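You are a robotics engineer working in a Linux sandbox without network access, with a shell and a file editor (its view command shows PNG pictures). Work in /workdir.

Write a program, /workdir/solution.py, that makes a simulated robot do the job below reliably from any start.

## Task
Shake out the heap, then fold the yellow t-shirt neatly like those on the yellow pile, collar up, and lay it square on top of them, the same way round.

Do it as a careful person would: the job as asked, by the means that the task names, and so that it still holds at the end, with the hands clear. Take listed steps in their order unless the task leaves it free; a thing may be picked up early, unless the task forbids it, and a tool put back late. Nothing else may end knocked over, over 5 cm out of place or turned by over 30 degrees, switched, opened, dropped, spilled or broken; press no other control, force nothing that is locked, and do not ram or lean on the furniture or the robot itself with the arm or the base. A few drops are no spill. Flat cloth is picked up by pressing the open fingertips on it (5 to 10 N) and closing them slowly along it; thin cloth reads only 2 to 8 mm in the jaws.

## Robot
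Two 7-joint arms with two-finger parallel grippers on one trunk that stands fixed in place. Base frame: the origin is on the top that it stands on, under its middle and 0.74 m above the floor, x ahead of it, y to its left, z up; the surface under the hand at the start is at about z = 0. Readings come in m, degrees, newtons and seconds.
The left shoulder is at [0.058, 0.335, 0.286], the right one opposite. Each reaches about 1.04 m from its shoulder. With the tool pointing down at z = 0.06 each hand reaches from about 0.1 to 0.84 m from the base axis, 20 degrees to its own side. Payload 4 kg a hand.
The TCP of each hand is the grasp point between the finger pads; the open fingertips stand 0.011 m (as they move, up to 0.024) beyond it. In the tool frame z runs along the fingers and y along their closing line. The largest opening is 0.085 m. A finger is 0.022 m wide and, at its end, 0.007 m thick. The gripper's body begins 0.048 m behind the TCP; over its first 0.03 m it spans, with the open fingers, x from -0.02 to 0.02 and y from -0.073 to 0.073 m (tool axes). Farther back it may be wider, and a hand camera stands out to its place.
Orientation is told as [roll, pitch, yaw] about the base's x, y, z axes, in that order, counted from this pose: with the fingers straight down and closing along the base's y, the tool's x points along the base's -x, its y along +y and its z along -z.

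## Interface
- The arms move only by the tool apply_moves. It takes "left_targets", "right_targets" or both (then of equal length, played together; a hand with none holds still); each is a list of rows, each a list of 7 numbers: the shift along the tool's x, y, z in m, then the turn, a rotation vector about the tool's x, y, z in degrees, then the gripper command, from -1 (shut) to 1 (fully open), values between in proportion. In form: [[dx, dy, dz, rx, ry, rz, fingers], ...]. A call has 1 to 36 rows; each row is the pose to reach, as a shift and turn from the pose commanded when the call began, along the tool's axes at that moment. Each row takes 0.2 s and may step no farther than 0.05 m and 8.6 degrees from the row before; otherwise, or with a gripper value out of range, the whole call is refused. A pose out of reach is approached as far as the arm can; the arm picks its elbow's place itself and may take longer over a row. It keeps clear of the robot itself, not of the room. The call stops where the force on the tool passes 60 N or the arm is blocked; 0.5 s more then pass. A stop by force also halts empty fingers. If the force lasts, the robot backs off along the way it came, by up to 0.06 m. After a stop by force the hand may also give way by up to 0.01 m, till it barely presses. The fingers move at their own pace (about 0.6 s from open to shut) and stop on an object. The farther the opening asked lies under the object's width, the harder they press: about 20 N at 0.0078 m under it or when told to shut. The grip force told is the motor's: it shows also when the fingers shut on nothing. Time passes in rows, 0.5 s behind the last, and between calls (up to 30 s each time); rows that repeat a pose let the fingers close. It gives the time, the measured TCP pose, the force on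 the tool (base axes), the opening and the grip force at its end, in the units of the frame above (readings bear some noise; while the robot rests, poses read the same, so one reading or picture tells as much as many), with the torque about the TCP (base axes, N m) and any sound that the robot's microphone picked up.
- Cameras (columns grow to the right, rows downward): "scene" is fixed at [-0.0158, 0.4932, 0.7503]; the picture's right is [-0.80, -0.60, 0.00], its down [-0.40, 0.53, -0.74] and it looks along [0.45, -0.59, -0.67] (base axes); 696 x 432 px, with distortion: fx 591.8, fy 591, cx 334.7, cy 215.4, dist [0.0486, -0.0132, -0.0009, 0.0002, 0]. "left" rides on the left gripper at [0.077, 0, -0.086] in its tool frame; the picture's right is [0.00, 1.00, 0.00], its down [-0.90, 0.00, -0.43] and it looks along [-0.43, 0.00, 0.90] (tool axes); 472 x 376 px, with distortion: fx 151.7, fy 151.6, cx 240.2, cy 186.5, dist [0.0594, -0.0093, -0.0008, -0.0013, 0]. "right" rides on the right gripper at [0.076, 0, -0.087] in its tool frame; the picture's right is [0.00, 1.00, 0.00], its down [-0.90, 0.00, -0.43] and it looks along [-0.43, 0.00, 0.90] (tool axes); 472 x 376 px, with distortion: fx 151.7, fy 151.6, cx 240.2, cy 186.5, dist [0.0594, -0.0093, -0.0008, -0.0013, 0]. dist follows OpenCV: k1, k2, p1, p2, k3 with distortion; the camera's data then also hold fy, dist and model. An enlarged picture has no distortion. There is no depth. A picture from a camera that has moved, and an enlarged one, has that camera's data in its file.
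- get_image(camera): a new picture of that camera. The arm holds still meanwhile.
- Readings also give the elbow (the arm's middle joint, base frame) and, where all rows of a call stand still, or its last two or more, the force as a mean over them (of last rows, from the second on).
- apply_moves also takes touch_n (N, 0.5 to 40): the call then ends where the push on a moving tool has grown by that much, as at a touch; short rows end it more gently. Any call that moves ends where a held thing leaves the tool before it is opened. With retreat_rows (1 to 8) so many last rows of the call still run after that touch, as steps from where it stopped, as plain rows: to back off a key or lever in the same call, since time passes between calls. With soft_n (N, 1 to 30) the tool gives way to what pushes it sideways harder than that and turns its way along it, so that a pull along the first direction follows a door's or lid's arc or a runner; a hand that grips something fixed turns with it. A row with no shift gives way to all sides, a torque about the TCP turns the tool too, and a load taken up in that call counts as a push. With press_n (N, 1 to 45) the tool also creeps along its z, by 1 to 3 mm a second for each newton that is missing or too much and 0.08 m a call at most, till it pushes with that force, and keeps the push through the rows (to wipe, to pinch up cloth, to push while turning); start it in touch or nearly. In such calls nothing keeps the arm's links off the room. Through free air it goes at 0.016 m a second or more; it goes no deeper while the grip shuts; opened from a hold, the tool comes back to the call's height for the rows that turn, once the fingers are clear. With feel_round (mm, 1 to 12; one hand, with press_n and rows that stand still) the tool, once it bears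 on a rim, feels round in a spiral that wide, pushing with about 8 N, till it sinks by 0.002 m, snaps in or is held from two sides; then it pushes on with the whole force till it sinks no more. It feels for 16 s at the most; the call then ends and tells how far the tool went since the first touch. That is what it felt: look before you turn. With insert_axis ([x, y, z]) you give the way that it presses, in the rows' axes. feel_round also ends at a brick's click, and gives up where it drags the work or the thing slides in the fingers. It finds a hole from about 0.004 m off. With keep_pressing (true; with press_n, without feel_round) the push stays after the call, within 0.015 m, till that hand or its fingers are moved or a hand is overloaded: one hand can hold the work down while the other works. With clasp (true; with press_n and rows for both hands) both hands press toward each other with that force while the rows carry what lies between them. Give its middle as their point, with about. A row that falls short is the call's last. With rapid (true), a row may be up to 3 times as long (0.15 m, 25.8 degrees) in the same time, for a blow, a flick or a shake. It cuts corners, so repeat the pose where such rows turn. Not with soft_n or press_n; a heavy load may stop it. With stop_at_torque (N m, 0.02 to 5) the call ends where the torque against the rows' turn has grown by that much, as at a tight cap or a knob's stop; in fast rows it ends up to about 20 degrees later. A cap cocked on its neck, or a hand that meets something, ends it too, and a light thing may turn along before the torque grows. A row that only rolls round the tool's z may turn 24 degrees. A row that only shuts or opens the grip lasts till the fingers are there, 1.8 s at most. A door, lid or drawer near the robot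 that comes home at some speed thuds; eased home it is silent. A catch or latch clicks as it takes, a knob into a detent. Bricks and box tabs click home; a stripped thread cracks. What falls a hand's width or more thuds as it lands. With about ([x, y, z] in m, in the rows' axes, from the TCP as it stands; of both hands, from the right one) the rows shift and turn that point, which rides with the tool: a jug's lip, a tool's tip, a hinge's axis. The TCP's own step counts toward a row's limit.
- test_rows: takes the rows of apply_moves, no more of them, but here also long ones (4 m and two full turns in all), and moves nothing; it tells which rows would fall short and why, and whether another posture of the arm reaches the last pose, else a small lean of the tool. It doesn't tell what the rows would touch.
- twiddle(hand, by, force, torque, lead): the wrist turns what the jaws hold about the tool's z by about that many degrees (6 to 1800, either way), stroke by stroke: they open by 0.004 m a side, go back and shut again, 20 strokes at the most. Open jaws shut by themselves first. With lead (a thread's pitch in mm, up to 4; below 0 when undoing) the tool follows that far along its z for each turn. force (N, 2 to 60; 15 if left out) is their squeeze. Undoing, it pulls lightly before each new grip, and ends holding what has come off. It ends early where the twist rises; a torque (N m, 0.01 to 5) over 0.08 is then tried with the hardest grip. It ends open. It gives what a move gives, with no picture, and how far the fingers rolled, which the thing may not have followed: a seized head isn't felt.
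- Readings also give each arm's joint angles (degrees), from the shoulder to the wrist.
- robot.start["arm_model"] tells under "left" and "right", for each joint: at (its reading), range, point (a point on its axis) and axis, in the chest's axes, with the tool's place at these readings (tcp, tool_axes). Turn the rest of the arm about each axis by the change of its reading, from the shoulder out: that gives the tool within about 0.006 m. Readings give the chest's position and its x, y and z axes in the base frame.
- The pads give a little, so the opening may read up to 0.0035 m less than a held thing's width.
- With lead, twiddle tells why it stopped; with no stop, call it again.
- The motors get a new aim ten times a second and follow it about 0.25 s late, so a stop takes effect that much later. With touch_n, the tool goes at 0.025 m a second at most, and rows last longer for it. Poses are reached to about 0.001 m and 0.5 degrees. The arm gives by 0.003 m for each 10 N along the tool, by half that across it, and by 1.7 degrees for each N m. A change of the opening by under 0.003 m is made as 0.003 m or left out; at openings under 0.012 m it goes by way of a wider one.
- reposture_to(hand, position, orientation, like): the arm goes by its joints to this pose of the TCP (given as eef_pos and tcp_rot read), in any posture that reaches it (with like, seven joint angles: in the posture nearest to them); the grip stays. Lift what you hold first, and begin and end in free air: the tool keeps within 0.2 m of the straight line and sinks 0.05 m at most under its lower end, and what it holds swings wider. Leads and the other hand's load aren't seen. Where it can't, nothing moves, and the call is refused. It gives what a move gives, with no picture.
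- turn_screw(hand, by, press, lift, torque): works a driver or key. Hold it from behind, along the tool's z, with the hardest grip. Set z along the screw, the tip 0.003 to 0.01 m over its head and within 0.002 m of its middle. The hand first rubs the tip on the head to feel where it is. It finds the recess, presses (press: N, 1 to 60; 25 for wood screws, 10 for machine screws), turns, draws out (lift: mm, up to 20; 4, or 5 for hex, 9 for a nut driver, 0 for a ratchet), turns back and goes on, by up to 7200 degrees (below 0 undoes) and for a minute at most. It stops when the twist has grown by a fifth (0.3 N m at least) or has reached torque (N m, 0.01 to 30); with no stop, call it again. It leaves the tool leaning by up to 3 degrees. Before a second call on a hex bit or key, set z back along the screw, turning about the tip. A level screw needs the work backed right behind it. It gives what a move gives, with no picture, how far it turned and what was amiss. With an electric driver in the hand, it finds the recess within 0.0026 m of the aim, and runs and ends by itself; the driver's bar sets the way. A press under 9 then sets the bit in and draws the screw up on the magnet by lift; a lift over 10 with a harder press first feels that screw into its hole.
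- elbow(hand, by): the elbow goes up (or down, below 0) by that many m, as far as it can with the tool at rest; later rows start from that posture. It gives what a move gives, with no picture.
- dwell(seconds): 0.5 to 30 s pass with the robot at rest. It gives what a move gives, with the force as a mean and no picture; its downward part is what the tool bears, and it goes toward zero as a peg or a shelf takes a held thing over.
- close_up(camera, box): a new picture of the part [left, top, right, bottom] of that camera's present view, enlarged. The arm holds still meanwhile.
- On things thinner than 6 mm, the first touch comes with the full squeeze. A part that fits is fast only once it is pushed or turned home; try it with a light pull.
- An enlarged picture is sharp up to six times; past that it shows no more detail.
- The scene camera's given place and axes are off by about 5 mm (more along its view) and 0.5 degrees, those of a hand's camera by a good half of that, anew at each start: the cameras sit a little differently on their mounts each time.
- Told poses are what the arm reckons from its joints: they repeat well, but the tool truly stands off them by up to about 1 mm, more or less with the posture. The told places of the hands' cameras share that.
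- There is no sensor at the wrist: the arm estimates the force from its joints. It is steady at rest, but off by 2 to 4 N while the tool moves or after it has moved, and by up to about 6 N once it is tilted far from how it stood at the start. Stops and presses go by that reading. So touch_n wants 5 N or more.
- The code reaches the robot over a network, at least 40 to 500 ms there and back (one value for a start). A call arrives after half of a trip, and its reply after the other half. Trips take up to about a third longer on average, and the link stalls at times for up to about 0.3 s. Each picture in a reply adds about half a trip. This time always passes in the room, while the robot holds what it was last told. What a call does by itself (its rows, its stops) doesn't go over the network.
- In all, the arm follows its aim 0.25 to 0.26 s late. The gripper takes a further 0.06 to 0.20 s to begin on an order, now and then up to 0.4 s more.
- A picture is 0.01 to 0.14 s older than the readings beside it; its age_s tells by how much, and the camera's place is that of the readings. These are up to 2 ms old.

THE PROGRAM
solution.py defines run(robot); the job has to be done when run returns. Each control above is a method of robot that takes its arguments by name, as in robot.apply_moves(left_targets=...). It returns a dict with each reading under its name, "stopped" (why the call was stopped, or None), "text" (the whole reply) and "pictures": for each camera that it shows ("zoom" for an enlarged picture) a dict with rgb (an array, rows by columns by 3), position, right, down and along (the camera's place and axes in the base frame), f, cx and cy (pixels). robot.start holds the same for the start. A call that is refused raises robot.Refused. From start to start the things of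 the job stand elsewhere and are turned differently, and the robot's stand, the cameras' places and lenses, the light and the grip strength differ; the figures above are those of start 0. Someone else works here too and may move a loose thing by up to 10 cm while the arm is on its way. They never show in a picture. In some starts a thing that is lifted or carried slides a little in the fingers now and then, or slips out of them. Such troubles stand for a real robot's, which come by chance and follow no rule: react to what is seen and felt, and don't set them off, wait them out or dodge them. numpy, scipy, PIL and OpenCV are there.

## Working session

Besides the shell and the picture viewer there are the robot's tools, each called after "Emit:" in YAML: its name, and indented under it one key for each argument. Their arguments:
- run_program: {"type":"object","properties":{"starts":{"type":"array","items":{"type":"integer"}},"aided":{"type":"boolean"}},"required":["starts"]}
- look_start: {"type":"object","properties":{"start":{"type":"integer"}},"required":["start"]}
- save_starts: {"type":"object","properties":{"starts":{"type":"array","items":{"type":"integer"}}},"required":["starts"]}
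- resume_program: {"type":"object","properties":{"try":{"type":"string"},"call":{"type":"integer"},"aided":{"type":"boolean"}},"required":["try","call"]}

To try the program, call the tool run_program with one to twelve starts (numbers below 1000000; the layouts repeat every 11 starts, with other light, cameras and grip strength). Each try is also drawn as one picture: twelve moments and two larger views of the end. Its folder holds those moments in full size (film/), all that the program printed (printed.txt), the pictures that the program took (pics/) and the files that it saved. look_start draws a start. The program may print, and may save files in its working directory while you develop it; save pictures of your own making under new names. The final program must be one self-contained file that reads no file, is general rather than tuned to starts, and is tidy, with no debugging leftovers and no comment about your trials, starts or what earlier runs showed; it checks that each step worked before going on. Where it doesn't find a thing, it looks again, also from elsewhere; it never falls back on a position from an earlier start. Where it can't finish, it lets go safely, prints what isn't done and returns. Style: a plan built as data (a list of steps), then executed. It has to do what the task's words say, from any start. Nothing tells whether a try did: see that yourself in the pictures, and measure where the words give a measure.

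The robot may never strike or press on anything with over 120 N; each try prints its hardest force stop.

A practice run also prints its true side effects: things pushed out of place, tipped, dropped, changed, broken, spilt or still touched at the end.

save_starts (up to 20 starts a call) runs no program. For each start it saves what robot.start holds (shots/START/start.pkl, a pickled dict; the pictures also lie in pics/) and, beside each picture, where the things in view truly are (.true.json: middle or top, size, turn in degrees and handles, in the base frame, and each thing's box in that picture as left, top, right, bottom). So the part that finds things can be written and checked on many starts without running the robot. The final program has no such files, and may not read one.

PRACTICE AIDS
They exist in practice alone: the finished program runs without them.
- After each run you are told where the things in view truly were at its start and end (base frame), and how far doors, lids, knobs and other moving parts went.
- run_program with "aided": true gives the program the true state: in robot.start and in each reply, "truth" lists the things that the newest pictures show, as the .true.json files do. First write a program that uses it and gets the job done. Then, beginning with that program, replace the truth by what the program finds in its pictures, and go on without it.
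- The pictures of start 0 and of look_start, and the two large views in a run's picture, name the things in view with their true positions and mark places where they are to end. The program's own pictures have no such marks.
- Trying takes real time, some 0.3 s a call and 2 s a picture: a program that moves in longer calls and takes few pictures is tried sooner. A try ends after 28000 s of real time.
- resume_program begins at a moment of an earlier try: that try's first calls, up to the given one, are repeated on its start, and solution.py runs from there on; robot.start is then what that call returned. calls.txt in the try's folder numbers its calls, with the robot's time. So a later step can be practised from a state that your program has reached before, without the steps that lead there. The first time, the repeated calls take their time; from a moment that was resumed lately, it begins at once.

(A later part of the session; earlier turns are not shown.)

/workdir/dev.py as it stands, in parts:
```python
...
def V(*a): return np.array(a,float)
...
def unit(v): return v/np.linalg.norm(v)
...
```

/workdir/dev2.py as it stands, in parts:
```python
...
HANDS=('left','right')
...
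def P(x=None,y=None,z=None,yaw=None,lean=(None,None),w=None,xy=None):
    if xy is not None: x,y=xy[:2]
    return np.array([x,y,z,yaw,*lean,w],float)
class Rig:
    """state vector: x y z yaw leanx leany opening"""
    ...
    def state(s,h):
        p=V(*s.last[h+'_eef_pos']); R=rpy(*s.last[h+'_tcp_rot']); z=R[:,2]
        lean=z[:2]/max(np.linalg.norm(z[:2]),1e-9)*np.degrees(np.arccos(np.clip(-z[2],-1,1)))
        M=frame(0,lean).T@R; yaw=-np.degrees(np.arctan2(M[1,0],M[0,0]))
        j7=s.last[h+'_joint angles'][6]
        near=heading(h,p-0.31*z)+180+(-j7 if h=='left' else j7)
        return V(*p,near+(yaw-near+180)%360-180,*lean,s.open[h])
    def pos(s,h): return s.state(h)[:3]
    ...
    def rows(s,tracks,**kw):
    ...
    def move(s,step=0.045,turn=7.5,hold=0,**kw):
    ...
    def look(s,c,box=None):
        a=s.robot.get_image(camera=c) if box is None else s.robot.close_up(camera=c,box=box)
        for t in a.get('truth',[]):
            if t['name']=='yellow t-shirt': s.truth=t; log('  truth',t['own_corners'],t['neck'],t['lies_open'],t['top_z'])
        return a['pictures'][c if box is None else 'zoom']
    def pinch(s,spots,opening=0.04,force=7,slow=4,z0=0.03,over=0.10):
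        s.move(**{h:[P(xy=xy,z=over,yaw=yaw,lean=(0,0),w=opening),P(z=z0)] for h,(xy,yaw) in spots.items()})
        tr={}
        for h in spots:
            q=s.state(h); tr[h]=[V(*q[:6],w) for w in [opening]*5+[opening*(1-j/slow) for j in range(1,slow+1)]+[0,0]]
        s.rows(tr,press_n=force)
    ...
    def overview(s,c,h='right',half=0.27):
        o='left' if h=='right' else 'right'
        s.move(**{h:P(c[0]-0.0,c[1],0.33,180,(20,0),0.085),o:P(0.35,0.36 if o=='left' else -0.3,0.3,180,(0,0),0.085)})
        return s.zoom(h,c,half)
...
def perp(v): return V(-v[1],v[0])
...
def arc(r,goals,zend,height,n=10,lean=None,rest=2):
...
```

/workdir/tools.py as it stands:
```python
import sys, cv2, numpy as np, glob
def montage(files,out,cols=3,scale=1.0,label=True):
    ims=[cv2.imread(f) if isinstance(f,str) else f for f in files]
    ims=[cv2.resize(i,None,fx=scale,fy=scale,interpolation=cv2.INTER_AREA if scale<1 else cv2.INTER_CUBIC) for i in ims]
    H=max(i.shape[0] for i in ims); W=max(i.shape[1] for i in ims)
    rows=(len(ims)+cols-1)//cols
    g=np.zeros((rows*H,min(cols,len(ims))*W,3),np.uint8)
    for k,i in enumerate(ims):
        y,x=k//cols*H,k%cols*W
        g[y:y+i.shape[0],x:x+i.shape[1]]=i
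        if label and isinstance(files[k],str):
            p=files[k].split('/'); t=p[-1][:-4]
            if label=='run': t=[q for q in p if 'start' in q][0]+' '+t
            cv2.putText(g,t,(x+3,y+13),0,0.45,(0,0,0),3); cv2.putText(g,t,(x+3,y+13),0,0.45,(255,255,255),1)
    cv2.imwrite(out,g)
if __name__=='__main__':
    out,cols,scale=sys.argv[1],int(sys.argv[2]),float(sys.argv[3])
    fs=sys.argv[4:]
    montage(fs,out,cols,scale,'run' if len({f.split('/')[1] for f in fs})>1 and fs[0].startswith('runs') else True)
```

View /workdir/tmp/a.png

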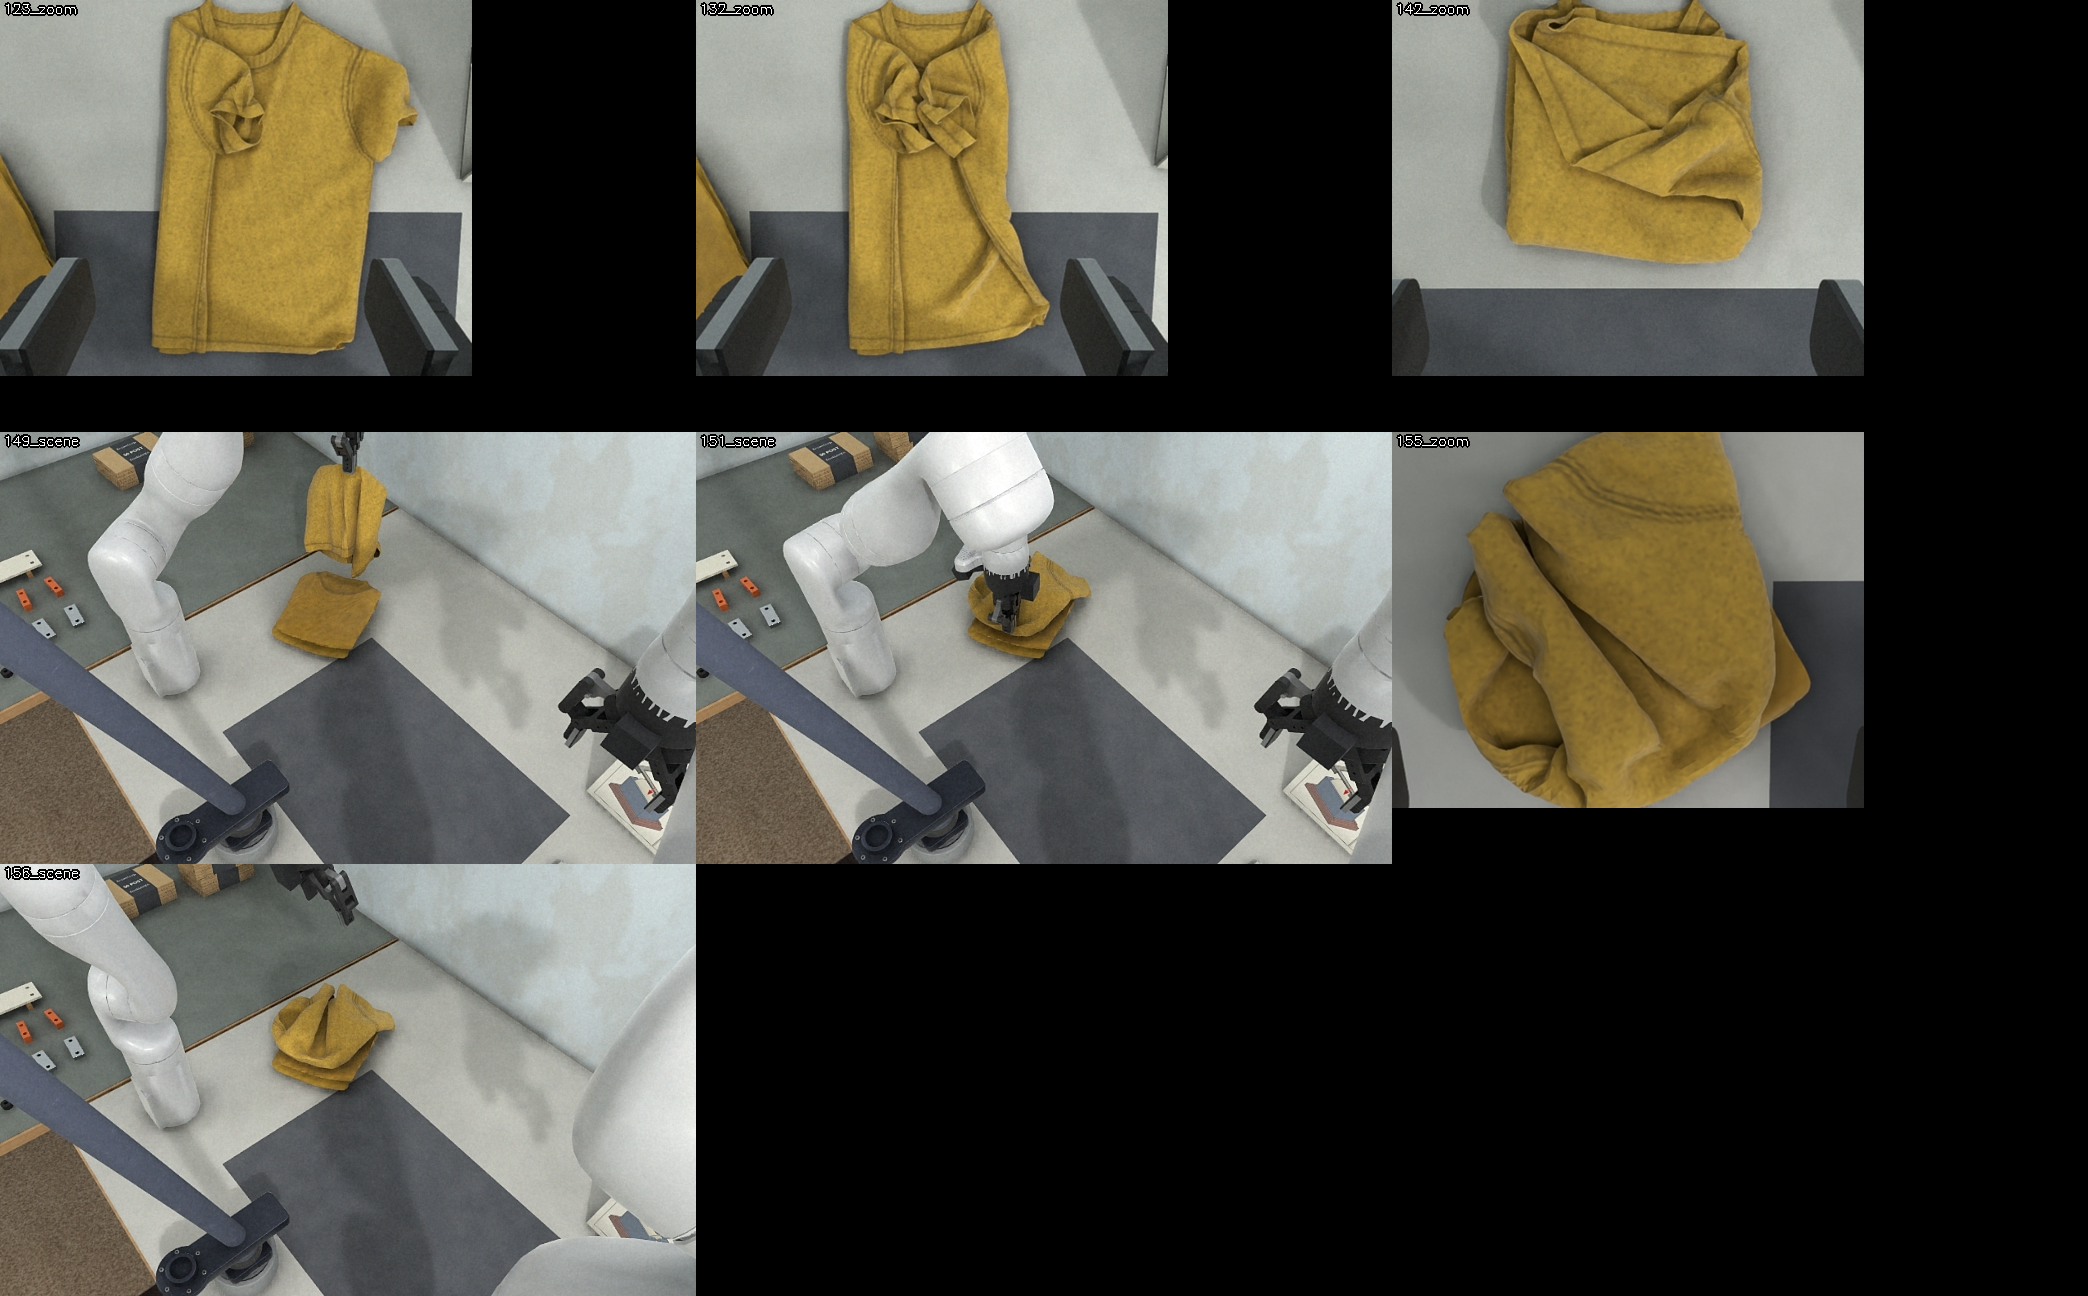

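```bash
cd /workdir
cat > solution.py <<'E'
import sys; sys.path.insert(0,'/workdir')
from dev2 import *
def pinch2(r,spots,bite=0.028,gap=0.006,force=7,z0=0.03,still=0.5):
    w=bite+gap
    r.move(**{h:[P(xy=e+n*(gap-bite)/2,z=0.09,yaw=yaw,lean=(0,0),w=w),P(z=z0)] for h,(e,n,yaw) in spots.items()})
    tr={}
    for h,(e,n,yaw) in spots.items():
        q=r.state(h); tr[h]=[]
        for f in [0]*4+[.25,.5,.75,1,1,1]:
            t=q.copy(); t[:2]-=still*n*f*(w-0.004)/2; t[6]=w*(1-f); tr[h].append(t)
    r.rows(tr,press_n=force)
def run(robot):
    r=Rig(robot)
    Y=-0.035
    u=unit(V(0.383,-0.009)); v=perp(u); O=V(0.245,-0.031)
    S=lambda a,b:O+u*a+v*b
    r.move(left=P(0.53,0.15,0.2,90,(0,0)),right=P(0.5,-0.15,0.2,270,(0,0)))
    r.pinch({'left':(V(0.525,0.149),90),'right':(V(0.51,-0.222),270)},opening=0.034)
    r.move(left=[P(z=0.045),P(xy=S(0.275,0.22),z=0.033)],right=[P(z=0.045),P(xy=S(0.275,-0.22),z=0.033)],step=0.02,hold=1)
    r.move(left=[P(w=0.034),P(),P(z=0.1),P(0.5,0.15,0.2)],right=[P(w=0.034),P(),P(z=0.1),P(0.5,-0.15,0.2)])
    r.overview(V(0.44,Y),half=0.27)
    tips=sorted([V(*p[:2]) for p in r.truth['own_corners'][2:]],key=lambda p:-p[1])
    F=0.088
    for s,near,far,tip in ((1,'left','right',tips[0]),(-1,'left','right',tips[1])):
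        e=tip-u*0.025-v*s*0.006
        r.move(**{near:P(xy=S(0.015,s*0.147),z=0.15,yaw=180,lean=(0,0)),far:P(xy=e-v*s*0.03,z=0.15,yaw=180,lean=(0,0))})
        pinch2(r,{near:(S(0.016 if s>0 else 0.03,s*0.146),v*s,180),far:(e,v*s,180)})
        goals={}
        for h in HANDS:
            p=r.pos(h)[:2]; d=(p-O)@v*s-F-0.004
            goals[h]=p-v*s*(2*d)
        arc(r,goals,0.034,0.9)
        r.move(**{h:[P(xy=r.pos(h)[:2]-v*s*0.013,w=0.03),P(),P(xy=r.pos(h)[:2]-v*s*0.035,z=0.04),P(z=0.12)] for h in HANDS})
    r.overview(V(0.42,Y),half=0.25)
    r.move(left=P(xy=S(0,0.1),z=0.15,yaw=270,lean=(0,0)),right=P(xy=S(0,-0.1),z=0.15,yaw=90,lean=(0,0)))
    pinch2(r,{'left':(S(0,0.068),-u,270),'right':(S(0.005,-0.068),-u,90)})
    goals={}
    for h in HANDS:
        p=r.pos(h)[:2]; d=0.18-(p-O)@u
        goals[h]=p+u*(2*d-0.02)
    arc(r,goals,0.042,0.8,n=14)
    r.move(**{h:[P(xy=r.pos(h)[:2]+u*0.013,w=0.03),P(),P(xy=r.pos(h)[:2]+u*0.035,z=0.05),P(z=0.12)] for h in HANDS})
    r.overview(V(0.48,Y),half=0.18)
    r.move(left=P(xy=S(0.35,0.1),z=0.15,yaw=270,lean=(0,0)),right=P(xy=S(0.35,-0.1),z=0.15,yaw=90,lean=(0,0)))
    pinch2(r,{'left':(S(0.365,0.07),u,270),'right':(S(0.365,-0.07),u,90)},bite=0.04,gap=0.012,z0=0.036,force=9,still=0.3)
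    d=-V(np.cos(np.radians(31)),np.sin(np.radians(31))); C=V(0.373,0.265); n=-perp(d)
    both=lambda ways:{h:[P(xy=c+(nn*0.07)*k,z=z,yaw=y0+dy) for c,nn,z,dy in ways] for h,k,y0 in (('left',1,270),('right',-1,90))}
    r.move(**both([(S(0.32,0),v,0.12,0),(S(0.22,0),v,0.24,0),(S(0.2,0),v,0.29,0),(C-d*0.11,n,0.29,31)]),hold=3)
    r.look('scene')
    r.move(**both([(C-d*0.11,n,0.235,31),(C,n,0.17,31),(C+d*0.05,n,0.11,31),(C+d*0.075,n,0.08,31)]),step=0.025)
    r.look('scene')
    r.move(**{h:[P(w=0.05),P(),P(),P(z=0.2)] for h in HANDS})
    r.overview(C,'left',0.19)
    r.look('scene')
E
```

```text
(no output)
```

Emit:
resume_program:
  try: "011_start7"
  call: 85
  aided: true

```text
start 7: the program ran to its end; ended at 285 s after 41 calls; force stops 0; side effects: none; picture: runs/013_start7/film.png
truly, at the start (base frame, m): yellow t-shirt middle [0.243, -0.181, 0.03], its own corners (two of the hem, then the upper outer ends) [[0.262, -0.237, 0.002], [0.196, -0.246, 0.002], [0.163, -0.185, 0.002], [0.27, -0.156, 0.001]], the middle of its top edge [0.191, -0.183, 0.038], 20% lying open; folded yellow t-shirt middle [0.373, 0.265, 0.03], turned -59.0 degrees; folded yellow t-shirt middle [0.364, 0.265, 0.01], turned -62.0 degrees
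truly, at the end (base frame, m): yellow t-shirt middle [0.476, 0.287, 0.04], its own corners (two of the hem, then the upper outer ends) [[0.52, 0.352, 0.012], [0.52, 0.127, 0.011], [0.519, 0.303, 0.001], [0.508, 0.271, 0.045]], the middle of its top edge [0.499, 0.36, 0.01], 25% lying open; folded yellow t-shirt middle [0.373, 0.265, 0.03], turned -59.0 degrees; steel collar middle [0.298, -0.37, 0.006], turned -94.0 degrees; folded yellow t-shirt middle [0.364, 0.265, 0.01], turned -62.0 degrees; moistener foot middle [0.188, -0.37, 0.008], turned -90.0 degrees; felt wick middle [0.333, -0.5, 0.009], turned -90.0 degrees; moistener leaflet middle [0.528, -0.522, 0.133], turned -91.0 degrees; white roller middle [0.256, -0.501, 0.022], turned 0.0 degrees; roller chock middle [0.258, -0.501, 0.006], turned -90.0 degrees; blue well middle [0.173, -0.5, 0.026], turned -87.0 degrees
```

```bash
cd /workdir; grep -v "err 0.00.*err 0.00" runs/013_start7/log.txt | uniq | cut -c1-250 ; grep press runs/013_start7/log.txt | sed 's/J\[[^]]*\]//g' | cut -c1-260;  python3 tools.py tmp/a.png 3 0.9 $(ls runs/013_start7/pics/*{zoom,scene}.png | sort | tail -7)
```

```text
  truth [[0.247, 0.113, 0.004], [0.274, -0.167, 0.016], [0.523, -0.231, 0.003], [0.525, 0.185, 0.007]] [0.606, -0.027, 0.002] 0.89 0.03
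  truth [[0.245, -0.003, 0.011], [0.27, -0.07, 0.02], [0.527, -0.042, 0.045], [0.515, -0.063, 0.013]] [0.603, -0.027, 0.002] 0.5 0.047
  truth [[0.605, -0.013, 0.014], [0.59, -0.078, 0.015], [0.54, -0.042, 0.025], [0.515, -0.063, 0.013]] [0.601, -0.025, 0.002] 0.25 0.04
  rows 21  t 270.6  l [0.433 0.34  0.287] yaw 298 err 0.041 F[1.7, -5.1, 1.3] w 0.0048 J[58, 31, 92, 100, -31, 82, -78] e0.64 | r [0.487 0.184 0.284] yaw 114 err 0.080 F[-2.4, 4.1, 0.6] w 0.0037 J[50, 64, 23, 2, -23, 114, -116] e0.47 |
  truth [[0.47, 0.312, 0.279], [0.488, 0.207, 0.271], [0.519, 0.303, 0.001], [0.479, 0.288, 0.148]] [0.469, 0.336, 0.219] 0.15 0.288
  rows 16  t 276.5  l [0.433 0.352 0.275] yaw 298 err 0.261 F[2.3, -3.8, 0.8] w 0.0024 J[-24, 13, -26, 100, 6, 69, -121] e0.70 | r [0.489 0.182 0.283] yaw 114 err 0.250 F[-1.9, 2.1, 0.3] w 0.0037 J[50, 64, 23, 1, -23, 114, -115] e0.47 |
  truth [[0.476, 0.317, 0.259], [0.49, 0.205, 0.269], [0.518, 0.301, 0.001], [0.486, 0.29, 0.136]] [0.47, 0.347, 0.207] 0.15 0.275
  truth [[0.52, 0.352, 0.012], [0.52, 0.127, 0.011], [0.519, 0.303, 0.001], [0.508, 0.271, 0.045]] [0.499, 0.36, 0.01] 0.25 0.084
  rows 11 {'press_n': 7} t 200.8  l [0.528 0.147 0.026] yaw 90 err 0.004 F[1.0, -0.4, 7.2] w 0.0054  e0.55 | r [ 0.512 -0.222  0.026] yaw 270 err 0.005 F[0.7, 0.7, 6.9] w 0.0031  e0.59 |
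  rows 10 {'press_n': 7} t 217.6  l [0.264 0.096 0.026] yaw 181 err 0.004 F[1.8, 0.9, 6.8] w 0.0027  e0.51 | r [0.5   0.16  0.027] yaw 180 err 0.003 F[-2.2, -1.1, 6.8] w 0.0024  e0.47 |
  rows 10 {'press_n': 7} t 229.3  l [ 0.272 -0.16   0.027] yaw 180 err 0.004 F[-1.0, -6.4, 7.2] w 0.0031  e0.47 | r [ 0.501 -0.205  0.028] yaw 180 err 0.002 F[-2.1, 0.9, 7.3] w 0.0024  e0.60 |
  rows 10 {'press_n': 7} t 246.9  l [0.265 0.037 0.028] yaw 270 err 0.002 F[-3.5, -1.1, 7.9] w 0.0048  e0.53 | r [ 0.266 -0.098  0.028] yaw 90 err 0.002 F[-0.6, 1.8, 5.7] w 0.0065  e0.64 |
  rows 10 {'press_n': 9} t 265.7  l [0.592 0.031 0.03 ] yaw 270 err 0.007 F[2.3, -0.5, 7.6] w 0.0051  e0.43 | r [ 0.588 -0.109  0.032] yaw 90 err 0.005 F[-2.0, -1.2, 10.1] w 0.0037  e0.53 |
```

View /workdir/tmp/a.png

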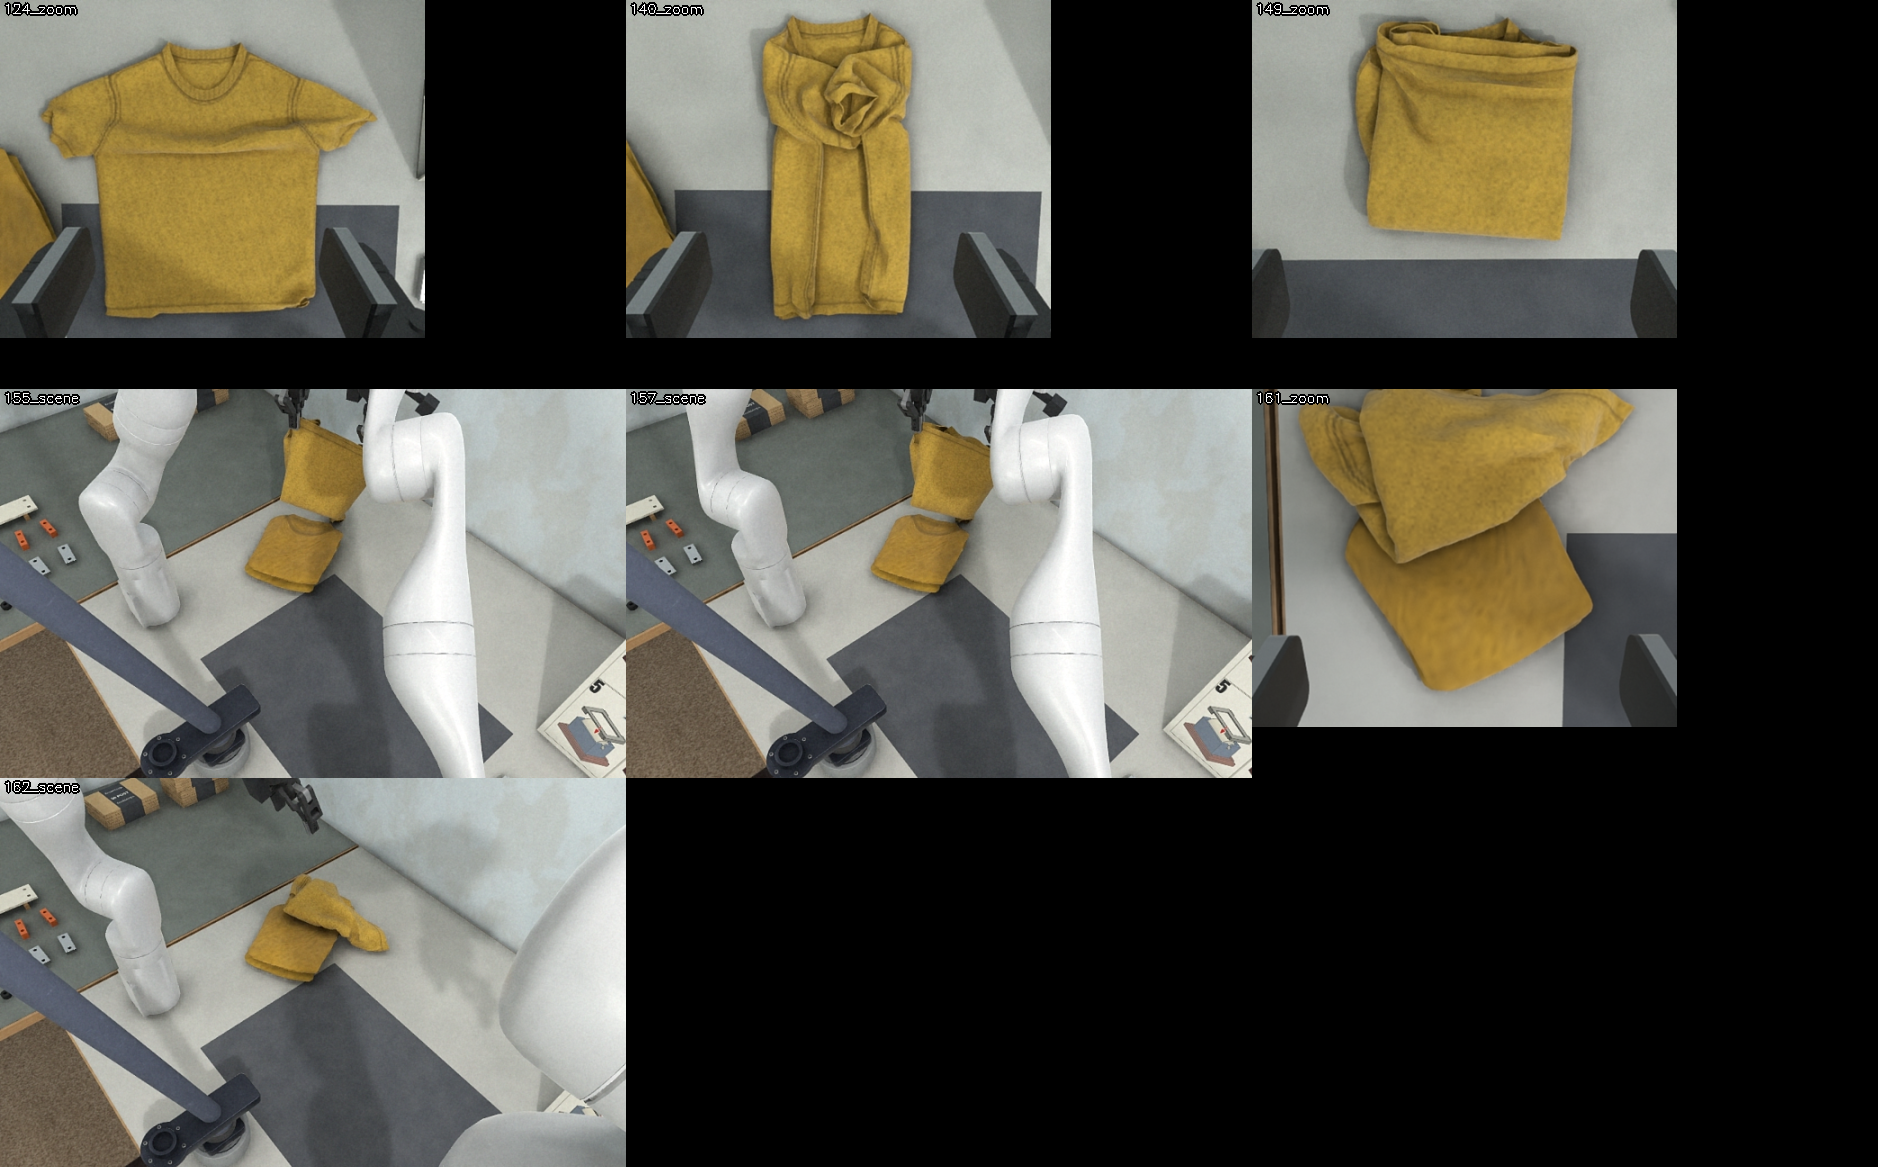

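```bash
cd /workdir && ls && wc -l *.py
```

```text
__pycache__
dev.py
dev2.py
geo.py
pics
rig0.py
runs
shots
solution.py
start0
tmp
tools.py
   96 dev.py
  114 dev2.py
   22 geo.py
   26 rig0.py
   54 solution.py
   19 tools.py
  331 total
```

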